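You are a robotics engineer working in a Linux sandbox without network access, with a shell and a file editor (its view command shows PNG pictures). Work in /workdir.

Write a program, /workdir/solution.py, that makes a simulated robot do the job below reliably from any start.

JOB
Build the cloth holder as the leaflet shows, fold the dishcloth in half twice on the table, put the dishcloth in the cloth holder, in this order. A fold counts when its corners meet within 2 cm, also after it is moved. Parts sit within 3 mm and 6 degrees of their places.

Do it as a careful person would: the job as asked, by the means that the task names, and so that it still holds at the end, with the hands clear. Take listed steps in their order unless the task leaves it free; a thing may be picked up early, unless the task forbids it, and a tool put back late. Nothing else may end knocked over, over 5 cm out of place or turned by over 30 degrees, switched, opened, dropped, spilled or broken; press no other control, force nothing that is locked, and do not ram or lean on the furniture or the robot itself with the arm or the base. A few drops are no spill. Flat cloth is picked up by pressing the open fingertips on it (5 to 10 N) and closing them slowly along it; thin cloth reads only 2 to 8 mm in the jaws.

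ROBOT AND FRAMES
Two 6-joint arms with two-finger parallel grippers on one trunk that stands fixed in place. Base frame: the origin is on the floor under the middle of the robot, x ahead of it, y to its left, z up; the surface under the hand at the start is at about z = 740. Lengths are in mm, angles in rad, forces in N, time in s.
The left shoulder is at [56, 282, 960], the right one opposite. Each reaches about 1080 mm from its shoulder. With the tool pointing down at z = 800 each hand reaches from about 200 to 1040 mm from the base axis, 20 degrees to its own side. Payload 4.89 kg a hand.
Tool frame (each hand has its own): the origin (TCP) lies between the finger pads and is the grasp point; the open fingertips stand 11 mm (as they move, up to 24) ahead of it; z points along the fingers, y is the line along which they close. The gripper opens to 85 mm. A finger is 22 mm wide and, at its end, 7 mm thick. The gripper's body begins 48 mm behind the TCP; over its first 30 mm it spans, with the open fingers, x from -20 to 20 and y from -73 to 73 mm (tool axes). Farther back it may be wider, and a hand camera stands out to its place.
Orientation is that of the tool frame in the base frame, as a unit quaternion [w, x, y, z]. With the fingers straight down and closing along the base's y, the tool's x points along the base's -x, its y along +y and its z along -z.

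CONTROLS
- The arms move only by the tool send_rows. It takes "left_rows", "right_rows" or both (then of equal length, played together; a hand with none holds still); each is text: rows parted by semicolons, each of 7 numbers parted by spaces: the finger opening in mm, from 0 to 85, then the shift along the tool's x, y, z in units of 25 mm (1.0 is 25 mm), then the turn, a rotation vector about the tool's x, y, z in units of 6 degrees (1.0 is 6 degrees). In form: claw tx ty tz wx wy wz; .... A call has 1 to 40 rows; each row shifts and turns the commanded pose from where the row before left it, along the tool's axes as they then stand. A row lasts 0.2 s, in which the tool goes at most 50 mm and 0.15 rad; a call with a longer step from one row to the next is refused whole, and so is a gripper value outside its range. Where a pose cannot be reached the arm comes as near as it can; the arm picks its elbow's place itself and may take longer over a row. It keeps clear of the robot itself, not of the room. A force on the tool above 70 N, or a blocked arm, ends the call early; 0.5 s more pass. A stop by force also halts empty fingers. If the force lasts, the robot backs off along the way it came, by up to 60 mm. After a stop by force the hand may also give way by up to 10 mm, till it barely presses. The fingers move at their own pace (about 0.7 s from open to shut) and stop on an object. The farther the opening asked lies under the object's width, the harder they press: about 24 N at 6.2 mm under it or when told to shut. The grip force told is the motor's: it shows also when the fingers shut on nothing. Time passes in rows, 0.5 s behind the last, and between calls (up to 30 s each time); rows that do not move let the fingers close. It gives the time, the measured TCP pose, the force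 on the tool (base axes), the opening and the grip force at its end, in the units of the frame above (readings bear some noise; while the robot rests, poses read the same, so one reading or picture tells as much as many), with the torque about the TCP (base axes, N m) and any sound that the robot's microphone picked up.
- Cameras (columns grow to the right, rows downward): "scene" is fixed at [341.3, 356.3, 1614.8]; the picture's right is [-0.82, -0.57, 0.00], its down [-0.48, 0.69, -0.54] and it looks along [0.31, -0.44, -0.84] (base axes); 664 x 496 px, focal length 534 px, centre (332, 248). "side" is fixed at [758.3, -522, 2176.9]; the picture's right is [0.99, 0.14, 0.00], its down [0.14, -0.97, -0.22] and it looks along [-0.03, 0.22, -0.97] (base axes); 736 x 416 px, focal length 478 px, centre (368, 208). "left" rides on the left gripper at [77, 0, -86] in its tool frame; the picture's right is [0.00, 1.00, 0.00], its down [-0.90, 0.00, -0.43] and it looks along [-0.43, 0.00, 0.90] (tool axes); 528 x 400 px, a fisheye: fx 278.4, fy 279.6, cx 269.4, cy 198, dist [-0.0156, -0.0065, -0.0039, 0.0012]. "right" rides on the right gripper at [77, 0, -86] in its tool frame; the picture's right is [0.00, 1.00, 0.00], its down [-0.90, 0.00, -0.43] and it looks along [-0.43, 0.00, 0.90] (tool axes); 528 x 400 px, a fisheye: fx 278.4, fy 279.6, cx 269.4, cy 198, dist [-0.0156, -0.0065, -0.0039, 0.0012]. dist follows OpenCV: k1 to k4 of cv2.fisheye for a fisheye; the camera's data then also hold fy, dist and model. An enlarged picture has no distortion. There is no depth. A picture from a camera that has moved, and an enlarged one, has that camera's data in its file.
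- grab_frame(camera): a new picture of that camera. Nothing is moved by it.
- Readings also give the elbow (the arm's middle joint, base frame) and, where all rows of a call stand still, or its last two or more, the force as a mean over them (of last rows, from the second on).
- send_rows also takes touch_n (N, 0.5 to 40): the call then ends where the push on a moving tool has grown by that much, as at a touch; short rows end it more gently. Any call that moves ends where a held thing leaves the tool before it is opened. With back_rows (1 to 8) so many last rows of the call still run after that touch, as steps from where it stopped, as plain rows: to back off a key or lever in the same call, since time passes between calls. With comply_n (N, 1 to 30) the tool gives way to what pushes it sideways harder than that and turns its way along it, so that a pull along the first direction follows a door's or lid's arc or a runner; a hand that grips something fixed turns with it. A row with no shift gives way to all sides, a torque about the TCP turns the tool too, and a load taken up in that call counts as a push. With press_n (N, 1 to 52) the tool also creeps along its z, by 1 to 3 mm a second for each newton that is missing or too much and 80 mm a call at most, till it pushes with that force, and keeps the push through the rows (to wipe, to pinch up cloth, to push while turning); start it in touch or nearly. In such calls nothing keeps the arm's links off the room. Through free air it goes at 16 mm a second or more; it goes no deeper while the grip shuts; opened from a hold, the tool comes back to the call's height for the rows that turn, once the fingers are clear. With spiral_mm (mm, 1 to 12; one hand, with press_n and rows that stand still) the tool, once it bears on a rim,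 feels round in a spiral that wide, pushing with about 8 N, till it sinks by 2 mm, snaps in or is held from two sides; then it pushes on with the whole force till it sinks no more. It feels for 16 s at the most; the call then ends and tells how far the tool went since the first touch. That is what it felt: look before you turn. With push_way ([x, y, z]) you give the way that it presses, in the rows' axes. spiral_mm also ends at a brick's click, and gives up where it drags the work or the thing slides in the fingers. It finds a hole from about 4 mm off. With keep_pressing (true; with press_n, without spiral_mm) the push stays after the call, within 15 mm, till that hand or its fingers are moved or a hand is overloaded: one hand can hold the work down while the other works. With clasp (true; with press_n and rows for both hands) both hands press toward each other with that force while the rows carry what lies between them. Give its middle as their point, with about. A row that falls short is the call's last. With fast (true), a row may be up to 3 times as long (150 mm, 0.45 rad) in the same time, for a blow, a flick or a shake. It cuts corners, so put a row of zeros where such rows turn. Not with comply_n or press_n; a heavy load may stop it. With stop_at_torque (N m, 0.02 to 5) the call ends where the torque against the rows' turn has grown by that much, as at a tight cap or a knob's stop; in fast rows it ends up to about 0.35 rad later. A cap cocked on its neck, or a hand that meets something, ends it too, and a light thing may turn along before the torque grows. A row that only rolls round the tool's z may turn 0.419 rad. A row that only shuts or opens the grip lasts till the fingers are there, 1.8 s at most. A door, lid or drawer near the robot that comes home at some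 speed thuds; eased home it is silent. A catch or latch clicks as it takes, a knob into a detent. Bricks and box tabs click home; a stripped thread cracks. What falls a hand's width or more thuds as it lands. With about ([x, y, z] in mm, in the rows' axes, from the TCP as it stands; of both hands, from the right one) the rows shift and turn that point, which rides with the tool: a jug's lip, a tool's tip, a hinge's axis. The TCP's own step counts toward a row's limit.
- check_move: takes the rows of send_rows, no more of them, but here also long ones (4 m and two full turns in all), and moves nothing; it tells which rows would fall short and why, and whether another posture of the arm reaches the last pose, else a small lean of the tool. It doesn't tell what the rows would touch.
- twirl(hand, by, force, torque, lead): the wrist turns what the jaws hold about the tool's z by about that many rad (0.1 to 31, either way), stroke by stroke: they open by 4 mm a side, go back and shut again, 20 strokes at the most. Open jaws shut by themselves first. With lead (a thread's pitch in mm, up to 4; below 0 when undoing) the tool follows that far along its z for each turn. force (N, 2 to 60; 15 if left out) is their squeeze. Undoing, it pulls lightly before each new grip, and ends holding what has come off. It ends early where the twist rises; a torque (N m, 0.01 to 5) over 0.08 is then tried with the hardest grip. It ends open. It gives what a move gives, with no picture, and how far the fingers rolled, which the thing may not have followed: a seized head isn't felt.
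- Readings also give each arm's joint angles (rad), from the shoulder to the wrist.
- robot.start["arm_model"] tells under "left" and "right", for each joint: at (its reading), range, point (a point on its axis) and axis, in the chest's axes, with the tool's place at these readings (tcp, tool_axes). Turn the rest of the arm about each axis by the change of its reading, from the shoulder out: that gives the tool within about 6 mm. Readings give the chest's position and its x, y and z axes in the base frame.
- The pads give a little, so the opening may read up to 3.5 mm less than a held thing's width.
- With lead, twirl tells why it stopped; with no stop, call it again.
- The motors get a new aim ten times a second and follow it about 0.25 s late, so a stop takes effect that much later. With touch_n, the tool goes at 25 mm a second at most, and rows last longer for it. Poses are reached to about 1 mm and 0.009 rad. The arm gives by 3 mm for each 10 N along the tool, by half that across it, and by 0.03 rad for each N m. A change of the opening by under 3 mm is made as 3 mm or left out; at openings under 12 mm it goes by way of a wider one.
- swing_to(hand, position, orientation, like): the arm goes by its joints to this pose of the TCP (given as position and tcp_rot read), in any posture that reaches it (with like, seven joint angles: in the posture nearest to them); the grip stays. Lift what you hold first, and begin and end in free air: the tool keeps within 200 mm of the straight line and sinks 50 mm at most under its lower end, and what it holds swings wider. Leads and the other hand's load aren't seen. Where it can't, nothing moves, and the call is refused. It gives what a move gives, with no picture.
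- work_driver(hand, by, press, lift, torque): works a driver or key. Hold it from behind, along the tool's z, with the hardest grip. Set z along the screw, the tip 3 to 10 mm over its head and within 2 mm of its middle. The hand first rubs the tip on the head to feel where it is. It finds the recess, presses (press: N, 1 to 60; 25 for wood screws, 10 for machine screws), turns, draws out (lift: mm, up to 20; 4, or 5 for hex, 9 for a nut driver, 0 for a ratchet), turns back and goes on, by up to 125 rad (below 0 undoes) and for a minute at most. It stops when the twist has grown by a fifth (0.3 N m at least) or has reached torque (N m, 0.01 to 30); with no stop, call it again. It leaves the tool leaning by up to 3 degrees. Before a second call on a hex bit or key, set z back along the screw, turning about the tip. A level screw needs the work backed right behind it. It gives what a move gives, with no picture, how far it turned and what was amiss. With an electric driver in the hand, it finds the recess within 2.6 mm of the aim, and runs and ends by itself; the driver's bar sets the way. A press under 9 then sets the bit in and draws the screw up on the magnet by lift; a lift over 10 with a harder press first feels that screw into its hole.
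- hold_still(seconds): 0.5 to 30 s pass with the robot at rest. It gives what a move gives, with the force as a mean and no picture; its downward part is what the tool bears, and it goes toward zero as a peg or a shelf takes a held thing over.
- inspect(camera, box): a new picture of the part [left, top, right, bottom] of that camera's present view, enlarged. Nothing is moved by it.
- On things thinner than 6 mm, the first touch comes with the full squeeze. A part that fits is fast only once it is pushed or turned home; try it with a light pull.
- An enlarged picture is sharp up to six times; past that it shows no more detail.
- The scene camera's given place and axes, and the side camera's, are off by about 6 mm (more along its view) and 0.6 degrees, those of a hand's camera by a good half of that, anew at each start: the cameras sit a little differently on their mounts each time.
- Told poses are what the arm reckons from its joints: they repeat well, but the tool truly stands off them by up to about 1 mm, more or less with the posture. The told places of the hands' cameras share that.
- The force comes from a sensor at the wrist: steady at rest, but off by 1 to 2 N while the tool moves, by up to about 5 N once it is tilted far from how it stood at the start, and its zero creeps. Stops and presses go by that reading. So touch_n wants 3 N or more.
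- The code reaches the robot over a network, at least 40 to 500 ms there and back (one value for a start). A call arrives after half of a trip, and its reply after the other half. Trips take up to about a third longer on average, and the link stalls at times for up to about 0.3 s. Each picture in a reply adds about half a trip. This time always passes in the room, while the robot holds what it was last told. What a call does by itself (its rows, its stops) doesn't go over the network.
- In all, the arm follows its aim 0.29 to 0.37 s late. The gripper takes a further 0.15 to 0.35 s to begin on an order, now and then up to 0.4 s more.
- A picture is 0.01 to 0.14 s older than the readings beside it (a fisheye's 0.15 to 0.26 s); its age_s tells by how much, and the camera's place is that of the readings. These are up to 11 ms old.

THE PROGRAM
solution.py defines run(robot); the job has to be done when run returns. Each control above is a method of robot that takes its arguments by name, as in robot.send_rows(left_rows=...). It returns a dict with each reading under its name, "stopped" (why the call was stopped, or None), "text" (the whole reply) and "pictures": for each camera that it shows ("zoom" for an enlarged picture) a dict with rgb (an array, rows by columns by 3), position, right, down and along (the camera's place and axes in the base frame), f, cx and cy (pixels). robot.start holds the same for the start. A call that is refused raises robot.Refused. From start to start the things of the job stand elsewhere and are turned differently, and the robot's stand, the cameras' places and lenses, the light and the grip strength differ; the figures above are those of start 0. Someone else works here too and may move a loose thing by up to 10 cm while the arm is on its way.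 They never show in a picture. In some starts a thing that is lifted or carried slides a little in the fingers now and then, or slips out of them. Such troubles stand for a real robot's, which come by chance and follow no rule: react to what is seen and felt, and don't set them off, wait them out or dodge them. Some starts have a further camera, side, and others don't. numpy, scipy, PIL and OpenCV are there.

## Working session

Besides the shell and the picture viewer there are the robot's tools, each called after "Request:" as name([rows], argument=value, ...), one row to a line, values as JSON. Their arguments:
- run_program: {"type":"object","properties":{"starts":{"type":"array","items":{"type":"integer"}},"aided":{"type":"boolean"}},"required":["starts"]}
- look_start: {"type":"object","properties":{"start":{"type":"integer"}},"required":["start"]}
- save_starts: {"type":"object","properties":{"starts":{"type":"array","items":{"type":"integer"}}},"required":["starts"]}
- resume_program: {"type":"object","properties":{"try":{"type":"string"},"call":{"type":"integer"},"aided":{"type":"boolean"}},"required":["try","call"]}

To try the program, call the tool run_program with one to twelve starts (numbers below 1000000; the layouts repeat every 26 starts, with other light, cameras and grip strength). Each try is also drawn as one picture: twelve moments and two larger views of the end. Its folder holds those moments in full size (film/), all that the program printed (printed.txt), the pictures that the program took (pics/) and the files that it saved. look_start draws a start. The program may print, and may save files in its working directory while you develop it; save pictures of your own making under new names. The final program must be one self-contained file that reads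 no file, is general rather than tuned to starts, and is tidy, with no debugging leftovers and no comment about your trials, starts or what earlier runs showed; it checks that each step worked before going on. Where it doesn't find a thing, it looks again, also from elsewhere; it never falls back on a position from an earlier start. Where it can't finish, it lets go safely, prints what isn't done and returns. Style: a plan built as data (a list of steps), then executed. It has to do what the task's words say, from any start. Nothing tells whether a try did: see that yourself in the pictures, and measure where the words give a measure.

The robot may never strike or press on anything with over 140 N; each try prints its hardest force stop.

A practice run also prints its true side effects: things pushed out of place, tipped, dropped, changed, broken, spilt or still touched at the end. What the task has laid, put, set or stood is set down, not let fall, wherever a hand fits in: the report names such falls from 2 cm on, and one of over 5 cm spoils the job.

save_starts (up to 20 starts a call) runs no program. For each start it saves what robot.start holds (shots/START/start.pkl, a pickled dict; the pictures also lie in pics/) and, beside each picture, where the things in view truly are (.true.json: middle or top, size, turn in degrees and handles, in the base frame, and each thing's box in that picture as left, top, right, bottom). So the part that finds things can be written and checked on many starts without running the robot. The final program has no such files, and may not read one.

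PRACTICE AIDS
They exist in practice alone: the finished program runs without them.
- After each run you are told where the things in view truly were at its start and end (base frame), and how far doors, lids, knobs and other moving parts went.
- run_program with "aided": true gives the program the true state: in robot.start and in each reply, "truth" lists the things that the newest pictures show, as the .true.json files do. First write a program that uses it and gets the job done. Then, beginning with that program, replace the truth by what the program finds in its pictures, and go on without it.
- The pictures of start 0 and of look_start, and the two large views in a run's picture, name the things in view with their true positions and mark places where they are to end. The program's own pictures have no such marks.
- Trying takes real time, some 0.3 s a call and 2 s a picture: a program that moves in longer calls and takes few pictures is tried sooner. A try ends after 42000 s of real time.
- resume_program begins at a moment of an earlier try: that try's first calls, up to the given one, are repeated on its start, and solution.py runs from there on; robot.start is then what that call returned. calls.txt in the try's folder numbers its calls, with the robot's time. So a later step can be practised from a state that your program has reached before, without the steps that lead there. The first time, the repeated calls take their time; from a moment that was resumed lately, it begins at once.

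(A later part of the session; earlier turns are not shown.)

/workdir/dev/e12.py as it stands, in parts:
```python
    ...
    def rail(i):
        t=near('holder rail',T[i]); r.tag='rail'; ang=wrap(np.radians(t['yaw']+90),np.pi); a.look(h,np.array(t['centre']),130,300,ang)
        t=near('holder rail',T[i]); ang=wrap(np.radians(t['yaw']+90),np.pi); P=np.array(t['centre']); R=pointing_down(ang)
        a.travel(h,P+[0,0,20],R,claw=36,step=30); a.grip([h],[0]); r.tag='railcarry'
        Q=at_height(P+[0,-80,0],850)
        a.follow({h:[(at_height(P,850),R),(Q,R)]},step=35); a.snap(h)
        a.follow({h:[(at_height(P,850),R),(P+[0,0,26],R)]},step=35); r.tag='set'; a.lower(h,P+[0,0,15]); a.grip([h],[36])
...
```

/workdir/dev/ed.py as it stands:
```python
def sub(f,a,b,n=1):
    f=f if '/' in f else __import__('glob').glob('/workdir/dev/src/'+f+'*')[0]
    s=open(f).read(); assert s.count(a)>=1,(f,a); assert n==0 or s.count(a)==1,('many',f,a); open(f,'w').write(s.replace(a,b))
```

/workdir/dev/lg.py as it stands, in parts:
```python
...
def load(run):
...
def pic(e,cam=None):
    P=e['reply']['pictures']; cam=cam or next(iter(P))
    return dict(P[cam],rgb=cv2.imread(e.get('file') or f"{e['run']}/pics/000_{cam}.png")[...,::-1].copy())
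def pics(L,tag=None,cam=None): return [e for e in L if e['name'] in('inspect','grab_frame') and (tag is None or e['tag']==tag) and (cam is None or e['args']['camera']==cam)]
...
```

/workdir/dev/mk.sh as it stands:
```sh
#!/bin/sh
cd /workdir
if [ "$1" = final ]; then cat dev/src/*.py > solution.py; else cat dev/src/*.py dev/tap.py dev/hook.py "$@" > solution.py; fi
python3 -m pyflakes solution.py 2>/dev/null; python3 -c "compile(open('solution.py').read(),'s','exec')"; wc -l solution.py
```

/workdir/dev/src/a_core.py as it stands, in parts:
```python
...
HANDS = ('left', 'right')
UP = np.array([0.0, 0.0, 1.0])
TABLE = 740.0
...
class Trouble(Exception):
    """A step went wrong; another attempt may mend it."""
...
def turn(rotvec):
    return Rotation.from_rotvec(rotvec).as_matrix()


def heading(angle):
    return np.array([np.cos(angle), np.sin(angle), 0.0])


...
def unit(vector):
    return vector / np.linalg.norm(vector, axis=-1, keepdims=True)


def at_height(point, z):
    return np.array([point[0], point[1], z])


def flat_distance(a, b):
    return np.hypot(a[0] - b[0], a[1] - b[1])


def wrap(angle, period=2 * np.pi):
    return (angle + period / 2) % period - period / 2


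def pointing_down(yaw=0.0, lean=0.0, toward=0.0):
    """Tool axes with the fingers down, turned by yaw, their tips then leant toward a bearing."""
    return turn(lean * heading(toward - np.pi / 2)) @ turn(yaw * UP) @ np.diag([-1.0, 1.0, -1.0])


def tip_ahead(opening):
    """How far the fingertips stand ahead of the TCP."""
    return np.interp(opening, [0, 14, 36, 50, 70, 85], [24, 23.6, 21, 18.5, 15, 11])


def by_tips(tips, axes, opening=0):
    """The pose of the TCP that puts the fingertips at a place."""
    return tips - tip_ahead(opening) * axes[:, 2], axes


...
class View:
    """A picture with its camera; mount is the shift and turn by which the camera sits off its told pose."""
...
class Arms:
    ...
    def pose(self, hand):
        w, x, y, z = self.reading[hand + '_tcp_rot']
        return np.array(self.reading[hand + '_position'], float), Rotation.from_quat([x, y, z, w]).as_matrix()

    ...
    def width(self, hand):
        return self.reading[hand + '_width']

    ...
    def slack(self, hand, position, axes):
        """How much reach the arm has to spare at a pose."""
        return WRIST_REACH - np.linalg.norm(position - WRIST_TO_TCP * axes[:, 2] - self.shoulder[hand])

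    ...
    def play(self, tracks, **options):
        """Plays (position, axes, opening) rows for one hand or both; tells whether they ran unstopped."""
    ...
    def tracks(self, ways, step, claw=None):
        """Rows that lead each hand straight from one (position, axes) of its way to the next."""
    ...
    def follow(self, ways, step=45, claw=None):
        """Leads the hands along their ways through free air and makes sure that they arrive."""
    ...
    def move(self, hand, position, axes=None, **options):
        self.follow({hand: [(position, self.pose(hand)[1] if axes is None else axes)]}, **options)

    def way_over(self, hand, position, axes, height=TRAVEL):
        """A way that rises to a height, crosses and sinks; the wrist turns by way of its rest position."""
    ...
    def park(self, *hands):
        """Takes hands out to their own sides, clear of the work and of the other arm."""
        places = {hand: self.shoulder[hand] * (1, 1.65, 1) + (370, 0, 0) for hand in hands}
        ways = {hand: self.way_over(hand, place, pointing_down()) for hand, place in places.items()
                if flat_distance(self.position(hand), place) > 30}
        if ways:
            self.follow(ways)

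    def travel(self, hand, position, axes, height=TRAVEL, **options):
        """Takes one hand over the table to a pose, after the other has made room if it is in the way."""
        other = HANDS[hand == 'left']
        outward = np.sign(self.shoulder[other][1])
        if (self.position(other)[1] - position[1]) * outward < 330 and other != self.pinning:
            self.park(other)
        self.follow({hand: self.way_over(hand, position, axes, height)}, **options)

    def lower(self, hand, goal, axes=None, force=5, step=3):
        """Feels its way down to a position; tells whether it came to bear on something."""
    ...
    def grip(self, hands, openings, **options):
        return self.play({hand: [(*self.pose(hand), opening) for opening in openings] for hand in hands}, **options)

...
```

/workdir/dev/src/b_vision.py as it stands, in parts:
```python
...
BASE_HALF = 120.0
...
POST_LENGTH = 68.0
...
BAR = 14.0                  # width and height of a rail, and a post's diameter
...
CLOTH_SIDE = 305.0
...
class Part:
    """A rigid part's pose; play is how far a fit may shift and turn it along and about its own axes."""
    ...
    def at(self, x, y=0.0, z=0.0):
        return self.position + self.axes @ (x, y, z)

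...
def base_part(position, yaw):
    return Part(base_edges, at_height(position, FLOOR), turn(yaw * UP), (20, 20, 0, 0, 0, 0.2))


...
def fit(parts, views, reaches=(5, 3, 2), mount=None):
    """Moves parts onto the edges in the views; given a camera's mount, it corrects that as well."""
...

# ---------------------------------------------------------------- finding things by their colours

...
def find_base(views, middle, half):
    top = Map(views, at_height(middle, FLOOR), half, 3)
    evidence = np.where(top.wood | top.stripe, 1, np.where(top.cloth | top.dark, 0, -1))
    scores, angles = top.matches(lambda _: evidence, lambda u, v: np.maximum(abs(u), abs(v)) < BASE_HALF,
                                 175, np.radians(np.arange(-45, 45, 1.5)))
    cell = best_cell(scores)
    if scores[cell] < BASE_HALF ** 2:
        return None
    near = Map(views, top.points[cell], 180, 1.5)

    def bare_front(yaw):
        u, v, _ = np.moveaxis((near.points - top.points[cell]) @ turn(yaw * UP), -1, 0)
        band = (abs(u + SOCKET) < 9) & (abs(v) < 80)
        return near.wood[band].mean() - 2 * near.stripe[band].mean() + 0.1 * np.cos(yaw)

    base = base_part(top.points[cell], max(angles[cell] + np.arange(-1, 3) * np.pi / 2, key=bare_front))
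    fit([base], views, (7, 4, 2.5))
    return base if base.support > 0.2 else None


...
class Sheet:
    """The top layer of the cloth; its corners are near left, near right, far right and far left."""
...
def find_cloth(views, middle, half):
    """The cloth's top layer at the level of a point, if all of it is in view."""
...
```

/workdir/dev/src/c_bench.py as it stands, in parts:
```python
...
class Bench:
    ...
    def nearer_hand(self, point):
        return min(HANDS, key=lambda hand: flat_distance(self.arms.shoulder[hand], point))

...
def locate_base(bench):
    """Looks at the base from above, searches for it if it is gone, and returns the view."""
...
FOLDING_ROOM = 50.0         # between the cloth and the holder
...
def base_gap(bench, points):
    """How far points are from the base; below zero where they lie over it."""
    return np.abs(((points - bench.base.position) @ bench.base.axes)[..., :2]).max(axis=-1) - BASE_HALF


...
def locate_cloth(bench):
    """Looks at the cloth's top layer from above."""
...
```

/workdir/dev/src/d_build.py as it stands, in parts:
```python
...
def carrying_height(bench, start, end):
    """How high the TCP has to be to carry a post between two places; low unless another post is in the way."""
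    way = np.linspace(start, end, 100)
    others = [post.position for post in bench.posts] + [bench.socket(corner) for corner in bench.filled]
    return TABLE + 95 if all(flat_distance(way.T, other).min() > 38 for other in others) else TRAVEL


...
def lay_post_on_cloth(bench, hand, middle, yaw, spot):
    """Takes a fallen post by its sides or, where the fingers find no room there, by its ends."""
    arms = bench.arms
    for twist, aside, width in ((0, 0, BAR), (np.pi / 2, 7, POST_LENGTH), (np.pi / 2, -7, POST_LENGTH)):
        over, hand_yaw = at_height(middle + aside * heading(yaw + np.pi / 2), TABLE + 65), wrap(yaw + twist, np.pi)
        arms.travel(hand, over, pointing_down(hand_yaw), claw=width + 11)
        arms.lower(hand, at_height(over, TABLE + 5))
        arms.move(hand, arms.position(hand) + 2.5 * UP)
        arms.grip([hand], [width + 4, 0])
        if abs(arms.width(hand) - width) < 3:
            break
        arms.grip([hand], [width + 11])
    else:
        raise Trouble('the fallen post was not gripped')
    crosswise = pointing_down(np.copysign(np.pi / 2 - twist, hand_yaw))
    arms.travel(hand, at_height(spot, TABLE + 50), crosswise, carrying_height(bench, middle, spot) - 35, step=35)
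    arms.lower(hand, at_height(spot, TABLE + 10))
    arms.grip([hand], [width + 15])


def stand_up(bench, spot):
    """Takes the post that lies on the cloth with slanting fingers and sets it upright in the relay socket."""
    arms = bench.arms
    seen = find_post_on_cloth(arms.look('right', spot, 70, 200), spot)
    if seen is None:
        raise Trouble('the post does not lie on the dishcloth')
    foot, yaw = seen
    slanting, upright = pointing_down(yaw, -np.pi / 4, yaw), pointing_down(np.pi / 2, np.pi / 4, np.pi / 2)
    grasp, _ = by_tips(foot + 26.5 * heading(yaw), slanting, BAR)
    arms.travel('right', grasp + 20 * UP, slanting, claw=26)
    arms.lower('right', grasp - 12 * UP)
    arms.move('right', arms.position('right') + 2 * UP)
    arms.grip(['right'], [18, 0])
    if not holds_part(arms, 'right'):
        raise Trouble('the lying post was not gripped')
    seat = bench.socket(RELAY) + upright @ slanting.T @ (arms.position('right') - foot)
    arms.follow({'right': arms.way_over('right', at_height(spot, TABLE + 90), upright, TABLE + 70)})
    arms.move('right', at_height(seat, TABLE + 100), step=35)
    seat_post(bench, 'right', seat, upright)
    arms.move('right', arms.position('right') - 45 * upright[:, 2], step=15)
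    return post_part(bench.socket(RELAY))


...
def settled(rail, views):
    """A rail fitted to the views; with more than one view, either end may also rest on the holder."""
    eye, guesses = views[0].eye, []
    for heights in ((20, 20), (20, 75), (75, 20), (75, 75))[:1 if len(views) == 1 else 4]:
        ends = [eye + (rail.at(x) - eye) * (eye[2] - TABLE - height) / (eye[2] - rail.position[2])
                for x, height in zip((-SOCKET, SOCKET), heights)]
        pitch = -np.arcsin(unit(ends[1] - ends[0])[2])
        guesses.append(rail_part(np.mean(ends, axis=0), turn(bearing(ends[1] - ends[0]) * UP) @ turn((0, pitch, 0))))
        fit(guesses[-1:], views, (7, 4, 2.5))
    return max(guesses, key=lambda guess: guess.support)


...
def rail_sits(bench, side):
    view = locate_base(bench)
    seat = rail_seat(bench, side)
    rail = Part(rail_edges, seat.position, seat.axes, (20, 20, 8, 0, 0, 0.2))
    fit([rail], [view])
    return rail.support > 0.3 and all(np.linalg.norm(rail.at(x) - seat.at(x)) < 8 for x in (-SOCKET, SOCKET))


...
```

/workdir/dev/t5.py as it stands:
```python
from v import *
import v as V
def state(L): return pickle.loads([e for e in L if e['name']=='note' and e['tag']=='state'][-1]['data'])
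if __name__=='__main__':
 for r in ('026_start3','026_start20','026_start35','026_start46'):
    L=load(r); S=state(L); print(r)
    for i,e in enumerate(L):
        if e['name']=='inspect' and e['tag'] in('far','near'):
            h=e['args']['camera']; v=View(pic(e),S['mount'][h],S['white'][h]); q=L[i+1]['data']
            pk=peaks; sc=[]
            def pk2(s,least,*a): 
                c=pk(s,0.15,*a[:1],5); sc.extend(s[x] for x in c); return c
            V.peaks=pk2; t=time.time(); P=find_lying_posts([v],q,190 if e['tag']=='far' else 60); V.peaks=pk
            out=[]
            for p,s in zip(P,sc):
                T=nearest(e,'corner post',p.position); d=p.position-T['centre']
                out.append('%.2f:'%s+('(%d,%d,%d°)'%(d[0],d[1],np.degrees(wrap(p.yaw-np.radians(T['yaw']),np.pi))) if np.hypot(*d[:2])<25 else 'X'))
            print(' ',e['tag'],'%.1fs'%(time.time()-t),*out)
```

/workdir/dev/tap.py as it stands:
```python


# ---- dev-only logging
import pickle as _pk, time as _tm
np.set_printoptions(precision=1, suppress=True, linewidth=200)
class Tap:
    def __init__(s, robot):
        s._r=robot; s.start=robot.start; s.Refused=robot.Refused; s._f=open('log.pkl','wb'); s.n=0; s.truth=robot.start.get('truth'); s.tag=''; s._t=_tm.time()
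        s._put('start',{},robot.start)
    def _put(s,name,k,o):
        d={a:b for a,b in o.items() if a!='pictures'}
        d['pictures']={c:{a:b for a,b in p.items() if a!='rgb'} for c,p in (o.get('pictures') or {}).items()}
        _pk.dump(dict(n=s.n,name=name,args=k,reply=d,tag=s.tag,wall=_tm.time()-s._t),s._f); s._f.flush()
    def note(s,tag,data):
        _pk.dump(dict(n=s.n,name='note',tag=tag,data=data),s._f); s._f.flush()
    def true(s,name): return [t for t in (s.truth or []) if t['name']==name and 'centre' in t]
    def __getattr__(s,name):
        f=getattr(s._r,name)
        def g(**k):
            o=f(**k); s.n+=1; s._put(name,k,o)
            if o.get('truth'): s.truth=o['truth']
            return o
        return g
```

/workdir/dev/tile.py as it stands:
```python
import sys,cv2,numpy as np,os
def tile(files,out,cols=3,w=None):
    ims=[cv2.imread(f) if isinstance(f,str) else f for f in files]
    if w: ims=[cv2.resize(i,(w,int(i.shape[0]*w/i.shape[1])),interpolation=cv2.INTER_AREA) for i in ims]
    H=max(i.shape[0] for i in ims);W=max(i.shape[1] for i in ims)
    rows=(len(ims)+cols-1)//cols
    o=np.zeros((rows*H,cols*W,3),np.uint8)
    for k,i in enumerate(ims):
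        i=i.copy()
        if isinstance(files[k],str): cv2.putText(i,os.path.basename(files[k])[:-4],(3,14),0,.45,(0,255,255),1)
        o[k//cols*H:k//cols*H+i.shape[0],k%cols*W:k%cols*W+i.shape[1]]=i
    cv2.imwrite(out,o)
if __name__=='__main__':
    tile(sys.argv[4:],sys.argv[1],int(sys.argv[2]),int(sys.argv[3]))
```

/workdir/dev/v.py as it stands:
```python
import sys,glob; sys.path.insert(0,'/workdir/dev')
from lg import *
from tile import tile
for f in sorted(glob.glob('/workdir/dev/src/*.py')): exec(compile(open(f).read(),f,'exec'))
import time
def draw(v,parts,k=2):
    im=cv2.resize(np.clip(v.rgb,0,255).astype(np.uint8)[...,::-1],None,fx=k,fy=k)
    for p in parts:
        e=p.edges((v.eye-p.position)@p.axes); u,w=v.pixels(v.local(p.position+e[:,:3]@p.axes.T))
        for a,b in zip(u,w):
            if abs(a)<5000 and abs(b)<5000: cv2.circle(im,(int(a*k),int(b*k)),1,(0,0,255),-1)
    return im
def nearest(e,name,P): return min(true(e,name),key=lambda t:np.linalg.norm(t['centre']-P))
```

```bash
cd /workdir/dev && python3 sm.py 028_start3 | cut -c1-250; python3 lg.py 028_start3 0 400 | sed 's/{.stopped.*as much.*/T/' | grep -E "70 N|front right|stopped" | cut -c1-230 | head -70; python3 - <<'EOF'
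from lg import *
for r in ('027_start20','028_start3'):
  print([round(e['data']['sup'],2) for e in load(r) if e['name']=='note' and e['tag']=='fit' and e['data']['by']=='rail_sits'])
EOF
```

```text
== 028_start3
:0@0 lepost:2@3 lepost:49@132 ripost:97@288 ripost:149@433 lerail:269@738 rirail:288@783 barail:314@839 end:343@913
holder [(172, [527, 330], -2), (178, [515, 319], -4), (186, [538, 334], 5), (213, [552, 338], 7)]
spirals [] maxF (23, 220)
  find_base              n15 sup 0.21 0.80 err med [-1.4  0.1  0. ] max [ 3. 14.  0.]
  find_standing_posts    n140 sup 0.17 0.29 err med [  18.7 -281.2   32.7] max [199.  576.4  57.3]
  check_post             n7 sup 0.75 0.83 err med [-1.1  0.2  0. ] max [1.4 0.5 0. ]
  sight_socket           n3 sup 0.90 0.90 err med [-0.7 -0.8  0. ] max [1.8 1.2 0. ]
  rail_sits              n8 sup 0.07 0.28 err med [ 10.9 -44.5  -0.4] max [118.5 701.9  40.1]
  settled                n14 sup 0.70 0.76 err med [ 0.1  0.1 -1.8] max [2.4 2.  6.5]
  pick_rail              n5 sup 0.00 0.80 err med [-0.9  0.8 -1.7] max [ 2.2 54.3  2.3]
  sight_held_rail        n3 sup 0.95 1.00 err med [-1.5  0.2 -5.6] max [1.7 0.3 6.8]
213 set the front righ send 749.9 l[469.4 199.8 777.4] w0.0 F[0.5 0.5 1. ] | holder[552, 338, 754] y-83.0 t0 post[668, 248, 788] y37.0 t0 post[462, 194, 747] y86.0 t90 post[436, 429, 788] y-179.0 t0 post[643, 454, 788] y-69.0 t0 {
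[np.float64(0.15), np.float64(0.66), np.float64(0.1), np.float64(0.1), np.float64(0.61), np.float64(0.31), np.float64(0.29), np.float64(0.76)]
[np.float64(0.12), np.float64(0.68), np.float64(0.07), np.float64(0.08), np.float64(0.72), np.float64(0.28), np.float64(0.28), np.float64(0.34)]
```

```bash
cd /workdir/dev && python3 lg.py 028_start3 155 245 a | sed "s/{'stopped.*/T/" | cut -c1-4,23-190 | grep -v insp | grep -E "w0.0|holder|w1[34]|w6[6-9]| T" | head -50; python3 - <<'EOF'
from v import *
from t5 import state
L=load('028_start3'); S=state(L)
for i,e in enumerate(L):
    if e['name']=='note' and e['tag']=='fit' and e['data']['by']=='find_base': print(e['n'],e['data']['pos'],round(e['data']['sup'],2))
e=pics(L)[-1]; v=View(pic(e),S['mount']['left'],S['white']['left'])
F=[x['data'] for x in L if x['name']=='note' and x['tag']=='fit'][-2:]
cv2.imwrite('/tmp/o.png',draw(v,[Part(base_edges,F[0]['pos'],F[0]['axes'],0),Part(rail_edges,F[1]['pos'],F[1]['axes'],0)]))
EOF
```

```text
163  send 629.9 l[468.  199.6 771. ] w25.5 F[0.2 0.1 0.8] | T
164  send 631.5 l[467.7 198.9 768.7] w25.3 F[-1.  -2.1  0. ] | T
166  send 634.8 l[468.5 199.1 776.8] w0.0 F[-1.8 -0.1 13.8] | 
170  send 646.9 l[465.1 205.3 767.1] w79.6 F[-0.4  0.1  1.8] | T
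172  send 651.2 l[464.9 203.8 777.4] w0.0 F[-4.1 -2.5 21.7] | holder[527, 330, 754] y-92.0 t0 post[628, 223, 788] y31.0 t0 post[471, 197, 747] y102.0 t90 post[427, 437, 788
176  send 661.6 l[471.8 193.7 767. ] w79.6 F[ 0.4 -0.3  1.5] | T
178  send 665.7 l[473.3 192.5 777.5] w0.0 F[ 0.2 -1.1 19.7] | holder[515, 319, 754] y-94.0 t0 post[613, 208, 788] y27.0 t0 post[472, 194, 747] y86.0 t90 post[418, 429, 788]
186  send 687.2 l[650.6 239.3 780.3] w22.9 F[-1.3  1.  -0.8] | holder[538, 334, 755] y-85.0 t0 post[650, 239, 789] y36.0 t0 post[426, 430, 788] y178.0 t0 post[633, 447, 789
187  send 690.0 l[650.6 239.3 780.5] w52.4 F[-0.5  0.4 -0.4] | holder[538, 334, 754] y-85.0 t0 post[650, 239, 788] y36.0 t0 post[634, 446, 788] y-72.0 t0 
202  send 726.5 l[470.  193.3 777.4] w24.4 F[0.2 0.6 0.4] | T
203  send 728.0 l[470.  193.3 777.4] w24.4 F[0.2 0.8 0.5] | T
204  send 729.4 l[470.  193.3 777.4] w24.4 F[-0.2  0.9  0.6] | T
206  send 732.8 l[469.8 193.3 779.6] w0.0 F[ 0.2  0.6 -0.3] | 
209  send 743.4 l[470.3 200.4 766.8] w80.1 F[0.3 0.4 1.4] | T
210  send 744.9 l[470.3 200.4 766.8] w80.1 F[0.3 0.3 1.3] | T
211  send 746.3 l[470.3 200.4 766.7] w80.1 F[-0.1  0.8  1.7] | T
213  send 749.9 l[469.4 199.8 777.4] w0.0 F[0.5 0.5 1. ] | holder[552, 338, 754] y-83.0 t0 post[668, 248, 788] y37.0 t0 post[462, 194, 747] y86.0 t90 post[436, 429, 788] y-
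216  send 759.1 l[470.6 186.8 761.1] w79.2 F[ 0.4 -0.1  1.6] | post[462, 194, 747] y94.0 t95 T
217  send 760.6 l[470.4 186.8 761.1] w79.2 F[0.7 0.3 1.6] | post[461, 194, 747] y94.0 t95 T
218  send 762.1 l[470.2 186.8 761.3] w79.2 F[0.7 0.5 2.2] | post[459, 194, 747] y94.0 t95 T
237  send 809.7 l[461.9 191.7 785.8] w24.9 F[ 0.  -0.3  0.5] | T
238  send 811.1 l[461.7 191.9 785.8] w24.9 F[0.3 0.1 0.4] | T
239  send 813.0 l[461.  191.5 785.7] w24.9 F[-1.  -1.4  2.7] | T
241  send 816.4 l[461.3 192.4 787.3] w0.0 F[-0.1 -0.1 -0.2] | 
244  send 827.7 l[461.9 199.4 752.7] w79.6 F[0.6 0.2 1.2] | T
245  send 829.2 l[462.  199.4 752.7] w79.6 F[ 0.5 -0.1  1.4] | T
3 [544.5 342.7 754. ] 0.9
50 [544.5 342.7 754. ] 0.86
98 [544.4 342.6 754. ] 0.83
150 [544.3 342.5 754. ] 0.8
182 [514.2 318.5 754. ] 0.82
189 [537.  334.4 754. ] 0.83
224 [550.6 338.  754. ] 0.84
270 [550.7 338.4 754. ] 0.81
287 [550.5 338.4 754. ] 0.68
289 [550.6 338.1 754. ] 0.67
296 [550.6 338.2 754. ] 0.68
313 [550.8 338.2 754. ] 0.56
315 [550.7 338.4 754. ] 0.56
329 [550.7 338.1 754. ] 0.54
342 [549. 352. 754.] 0.21
```

View /tmp/o.png

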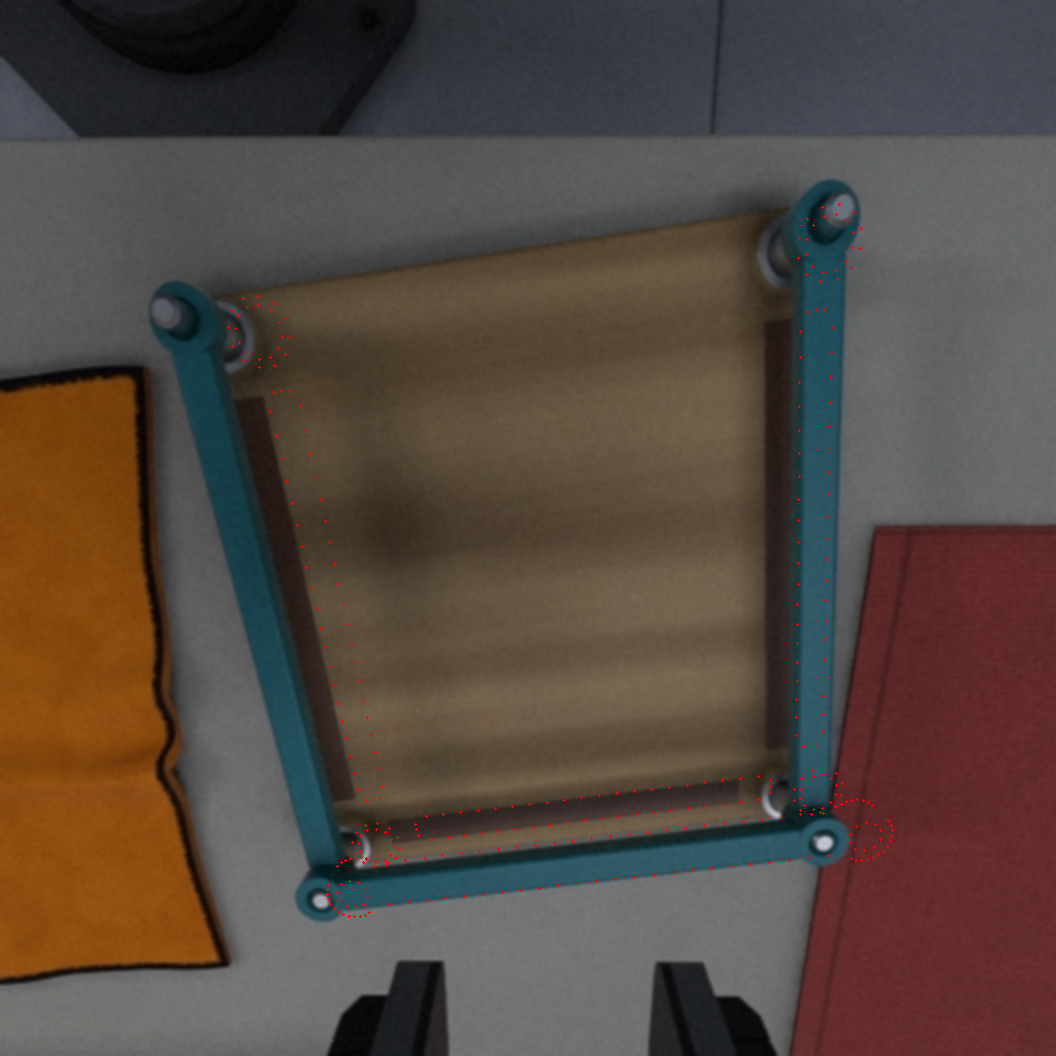

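```bash
cd /workdir/dev && python3 - <<'EOF'
from ed import sub
sub('b_',"np.where(top.cloth | top.dark, 0, -1))","np.where(top.cloth | top.rail | top.dark, 0, -1))")
sub('b_','''    base = base_part(top.points[cell], max(angles[cell] + np.arange(-1, 3) * np.pi / 2, key=bare_front))
    fit([base], views, (7, 4, 2.5))
    return base if base.support > 0.2 else None
''','''    yaw = max(angles[cell] + np.arange(-1, 3) * np.pi / 2, key=bare_front)
    base = best_fit([base_part(top.points[cell] + turn(yaw * UP) @ (x, y, 0), yaw)
                     for x, y in ((0, 0), (9, 0), (-9, 0), (0, 9), (0, -9))], views)
    return base if base.support > 0.2 else None
''')
sub('b_','''# ---------------------------------------------------------------- finding things''','''def best_fit(guesses, views):
    for guess in guesses:
        fit([guess], views, (7, 4, 2.5))
    return max(guesses, key=lambda guess: guess.support)


# ---------------------------------------------------------------- finding things''')
sub('d_','''        fit(guesses[-1:], views, (7, 4, 2.5))
    return max(guesses, key=lambda guess: guess.support)
''','''    return best_fit(guesses, views)
''')
sub('d_',"rail.support > 0.3 and all(np.linalg.norm(rail.at(x)","rail.support > 0.42 and all(np.linalg.norm(rail.at(x)")
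f='/workdir/dev/src/d_build.py'; s=open(f).read()
a=s.index('    for twist, aside, width in'); b=s.index('def stand_up')
s=s[:a]+'''    for along, aside in ((0, 0), (16, 0), (-16, 0), (0, 8), (0, -8)):
        twist, wide, narrow = (np.pi / 2, POST_LENGTH + 10, POST_LENGTH - 7) if aside else (0, BAR + 10, 0)
        over = at_height(middle + turn(yaw * UP) @ (along, aside, 0), TABLE + 65)
        hand_yaw = wrap(yaw + twist, np.pi)
        arms.travel(hand, over, pointing_down(hand_yaw), claw=wide)
        arms.lower(hand, at_height(over, TABLE + 5))
        arms.move(hand, arms.position(hand) + 2 * UP)
        arms.grip([hand], [wide - 6, narrow])
        if arms.width(hand) > narrow + 4:
            break
        arms.grip([hand], [wide])
    else:
        raise Trouble('the fallen post was not gripped')
    arms.grip([hand], [0])
    crosswise = pointing_down(np.copysign(np.pi / 2 - twist, hand_yaw))
    arms.travel(hand, at_height(spot, TABLE + 50), crosswise, carrying_height(bench, middle, spot) - 35, step=35)
    arms.lower(hand, at_height(spot, TABLE + 10))
    arms.grip([hand], [wide + 5])


'''+s[b:]
open(f,'w').write(s)
EOF
cat > src/e_cloth.py <<'EOF'


# ---------------------------------------------------------------- the dishcloth

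FOLDED_SIDES = ((CLOTH_SIDE,) * 4, (299, 154, 308, 156), (147, 148, 134, 142))      # of the top layer, by folds
OVERHANG = 22.0             # how far the folded cloth stands over the table's edge to be taken
LAYING_WAY = ((72, 190), (72, 118), (45, 100), (-10, 65), (-47, 28), (-50, 15))     # fingertips: depth, height


def holds_cloth(arms, hand):
    return arms.claw[hand] == 0 and arms.width(hand) > 2.6


def stroke(bench, hand, spot, yaw, end, end_yaw, opening):
    """Presses the fingertips lightly on the cloth and draws it along."""
    arms = bench.arms
    arms.travel(hand, spot + 45 * UP, pointing_down(yaw), claw=opening)
    if not arms.lower(hand, at_height(spot, TABLE + 10)):
        raise Trouble('the fingers did not come down on the dishcloth')
    arms.grip([hand], [opening] * 3, press_n=4)
    arms.play(arms.tracks({hand: [(at_height(end, arms.position(hand)[2]), pointing_down(end_yaw))]}, 8), press_n=4)


def smooth_cloth(bench):
    """Strokes outward the corner of the open cloth that has drawn in the most."""
    cloth = bench.cloth
    square = cloth.middle + np.array([(x, y, 0) for x, y in Sheet.ORDER]) @ turn(-cloth.yaw * UP) * CLOTH_SIDE / 2
    corner, place = max(zip(cloth.corners, square), key=lambda pair: (pair[1] - pair[0]) @ (pair[1] - cloth.middle))
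    outward = unit(place - cloth.middle)
    pull = place - corner + 20 * unit(place - corner) + 8 * outward
    spot = corner - 30 * outward
    stroke(bench, bench.nearer_hand(spot), spot, 0, spot + pull, 0, 20)


def slide_cloth(bench, margin):
    """Draws the cloth until it lies smooth and square beside the holder, a margin inside the table's edge."""
    for _ in range(7):
        locate_cloth(bench)
        cloth = bench.cloth
        near = cloth.corners[:2].mean(axis=0)
        leftmost = bench.base.position[1] - BASE_HALF - FOLDING_ROOM - cloth.sides[0] / 2
        goal = np.array([bench.edge + margin, np.clip(near[1], leftmost - 10 - 30 * bench.folds, leftmost), near[2]])
        if abs(goal[0] - near[0]) > 6 or abs(goal[1] - near[1]) > 12 or abs(cloth.yaw) > 0.07:
            inset = 70 if bench.folds else 45
            stroke(bench, 'right', near + inset * heading(cloth.yaw), cloth.yaw, goal + (inset, 0, 0), 0, 70)
            cloth.middle += goal - near
        elif not bench.folds and cloth.sides.min() < CLOTH_SIDE - 9:
            smooth_cloth(bench)
        else:
            return
    raise Trouble('the dishcloth does not come to lie smooth in its place')


def pinch(bench, spots, yaw, opening):
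    """Presses open fingertips on the cloth and closes them along it; a hand leans where it could not reach."""
    arms, ways = bench.arms, {}
    for hand, spot in spots.items():
        leans = sorted(np.arange(-0.5, 0.51, 0.05), key=abs)
        poses = [by_tips(at_height(spot, TABLE + 30), pointing_down(yaw, lean, yaw), opening) for lean in leans]
        ways[hand] = arms.way_over(hand, *max(poses, key=lambda pose: min(arms.slack(hand, *pose), -18)))
    arms.follow(ways, claw=opening)
    for hand in spots:
        arms.lower(hand, arms.position(hand) - 35 * UP)
    arms.grip(spots, [opening] * 2 + list(np.linspace(opening, 0, 8)) + [0] * 2, press_n=7 + bench.folds)
    if not all(holds_cloth(arms, hand) for hand in spots):
        raise Trouble('the dishcloth was not pinched')


def lay_over(bench, ends, yaw, outward):
    """Swings pinched cloth over to where the fingertips are to end and draws the open fingers out from it."""
    arms, arcs = bench.arms, {}
    for hand, end in ends.items():
        position, axes = arms.pose(hand)
        start = position + tip_ahead(0) * axes[:, 2]
        twist = Rotation.from_matrix(axes.T @ pointing_down(yaw, 0.6, outward)).as_rotvec()
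        arcs[hand] = [by_tips(start + (end - start) * (1 - np.cos(a)) / 2 + 85 * np.sin(a) * UP,
                              axes @ turn(twist * a / np.pi)) for a in np.linspace(0, np.pi, 11)[1:]]
    if not arms.play(arms.tracks(arcs, 15)) or not all(holds_cloth(arms, hand) for hand in ends):
        reached = np.argmin([np.linalg.norm(arms.position('right') - position) for position, _ in arcs['right']])
        arms.follow({hand: way[reached::-1] for hand, way in arcs.items()}, step=15)
        raise Trouble('the dishcloth slipped from the fingers')
    opening = 30 + 5 * bench.folds
    arms.grip(ends, [opening - 15, opening, opening])
    bench.folds += 1
    bench.cloth.middle -= 58 * heading(outward)
    arms.follow({hand: [by_tips(end - back * heading(outward) + up * UP, pointing_down(yaw, 0.35, outward))
                        for back, up in ((55, 12), (58, 60))] for hand, end in ends.items()}, step=10)


def check_fold(bench):
    """Corners that miss each other make the top layer longer or shorter by half as much."""
    locate_cloth(bench)
    if np.abs(bench.cloth.sides - FOLDED_SIDES[bench.folds]).max() > 12:
        raise Trouble('the corners of the dishcloth do not meet')


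def first_fold(bench):
    """Folds the far half of the cloth onto the near half, a corner in each hand."""
    if bench.folds == 0:
        slide_cloth(bench, 0)
        near_left, near_right, far_right, far_left = bench.cloth.corners
        yaw = bench.cloth.yaw
        frame = turn(yaw * UP)
        pinch(bench, {'left': far_left + frame @ (-18, -24, 0), 'right': far_right + frame @ (-18, 24, 0)},
              yaw + np.pi / 2, 46)
        lay_over(bench, {'left': near_left + frame @ (51, -32, 17), 'right': near_right + frame @ (68, 20, 17)},
                 yaw + np.pi / 2, yaw)
    check_fold(bench)


def second_fold(bench):
    """Folds the left half of the cloth onto the right half."""
    if bench.folds == 1:
        locate_cloth(bench)
        near_left, near_right = bench.cloth.corners[:2]
        yaw = bench.cloth.yaw
        frame = turn(yaw * UP)
        pinch(bench, {'right': near_left + frame @ (72, -17, 0)}, yaw, 50)
        lay_over(bench, {'right': near_right + frame @ (68, 70, 16)}, yaw, yaw + np.pi / 2)
    check_fold(bench)


def carry_cloth(bench):
    """Takes the folded cloth by its faces at the table's edge and lays it into the holder."""
    arms = bench.arms
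    slide_cloth(bench, -OVERHANG)
    locate_base(bench)
    tips = np.array([bench.edge + 11, bench.cloth.corners[1, 1] + 54, TABLE + 10])
    grasp, axes = by_tips(tips, pointing_down(-np.pi / 2, np.pi / 4))
    arms.travel('left', grasp + (-25, 0, 10), axes, claw=70, step=25)
    arms.move('left', grasp, step=15)
    arms.grip(['left'], [35, 0])
    if not holds_cloth(arms, 'left'):
        raise Trouble('the folded dishcloth was not gripped')
    way = [by_tips(bench.base.at(depth, -15, height), bench.base.axes @ axes) for depth, height in LAYING_WAY]
    arms.follow({'left': [(grasp + (20, 0, 70), axes), (grasp + (90, 0, 215), axes), way[0]]}, step=25)
    arms.follow({'left': way[1:]}, step=15)
    position, axes = arms.pose('left')
    upper = axes[:, 1] * np.sign(axes[2, 1])
    arms.play({'left': [(position + upper * (opening - 10) / 2, axes, opening) for opening in (20, 30, 40, 50, 50)]})
    arms.move('left', arms.position('left') + bench.base.axes @ (-50, 0, 32), step=6)


def stow_cloth(bench):
    """Brings the folded cloth into the holder, and nudges it if it lies against a side."""
    for _ in range(4):
        cloth = find_cloth([locate_base(bench)], bench.base.at(0, 0, 23), 170)
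        if cloth is None or base_gap(bench, cloth.middle) > 0:
            carry_cloth(bench)
        elif base_gap(bench, cloth.corners).max() > -15:
            stroke(bench, 'left', cloth.middle, cloth.yaw, bench.base.position, bench.base.yaw, 50)
        else:
            return
    raise Trouble('the dishcloth does not lie in the holder')
EOF
python3 - <<'EOF'
from ed import sub
sub('b_','''    """The top layer of the cloth; its corners are near left, near right, far right and far left."""

''','''    """The top layer of the cloth; each side runs from a corner to the next."""

    ORDER = ((-1, 1), (-1, -1), (1, -1), (1, 1))      # near left, near right, far right, far left

''')
sub('b_','''        self.corners = np.array([self.corner(turn(yaw * UP) * (x, y, 1))
                                 for x, y in ((-1, 1), (-1, -1), (1, -1), (1, 1))])
''','''        self.corners = np.array([self.corner(turn(yaw * UP) * (x, y, 1)) for x, y in self.ORDER])
''')
sub('b_','''        self.depth = flat_distance(self.corners[:2].mean(axis=0), self.corners[2:].mean(axis=0))
        self.width = flat_distance(self.corners[1:3].mean(axis=0), self.corners[::3].mean(axis=0))
''','''        self.sides = flat_distance(self.corners.T, np.roll(self.corners, -1, axis=0).T)
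''')
sub('z_','''    ('lay it into the holder', stow_cloth),
''','''    ('lay it into the holder', stow_cloth),
    ('take the hands clear', stand_clear),
''')
sub('z_','''PLAN = [''','''def stand_clear(bench):
    bench.arms.park(*HANDS)


PLAN = [''')
sub('z_',"(Trouble, bench.arms.robot.Refused)","(Trouble, ValueError, bench.arms.robot.Refused)",0)
EOF
./mk.sh
```

```text
1453 solution.py
```

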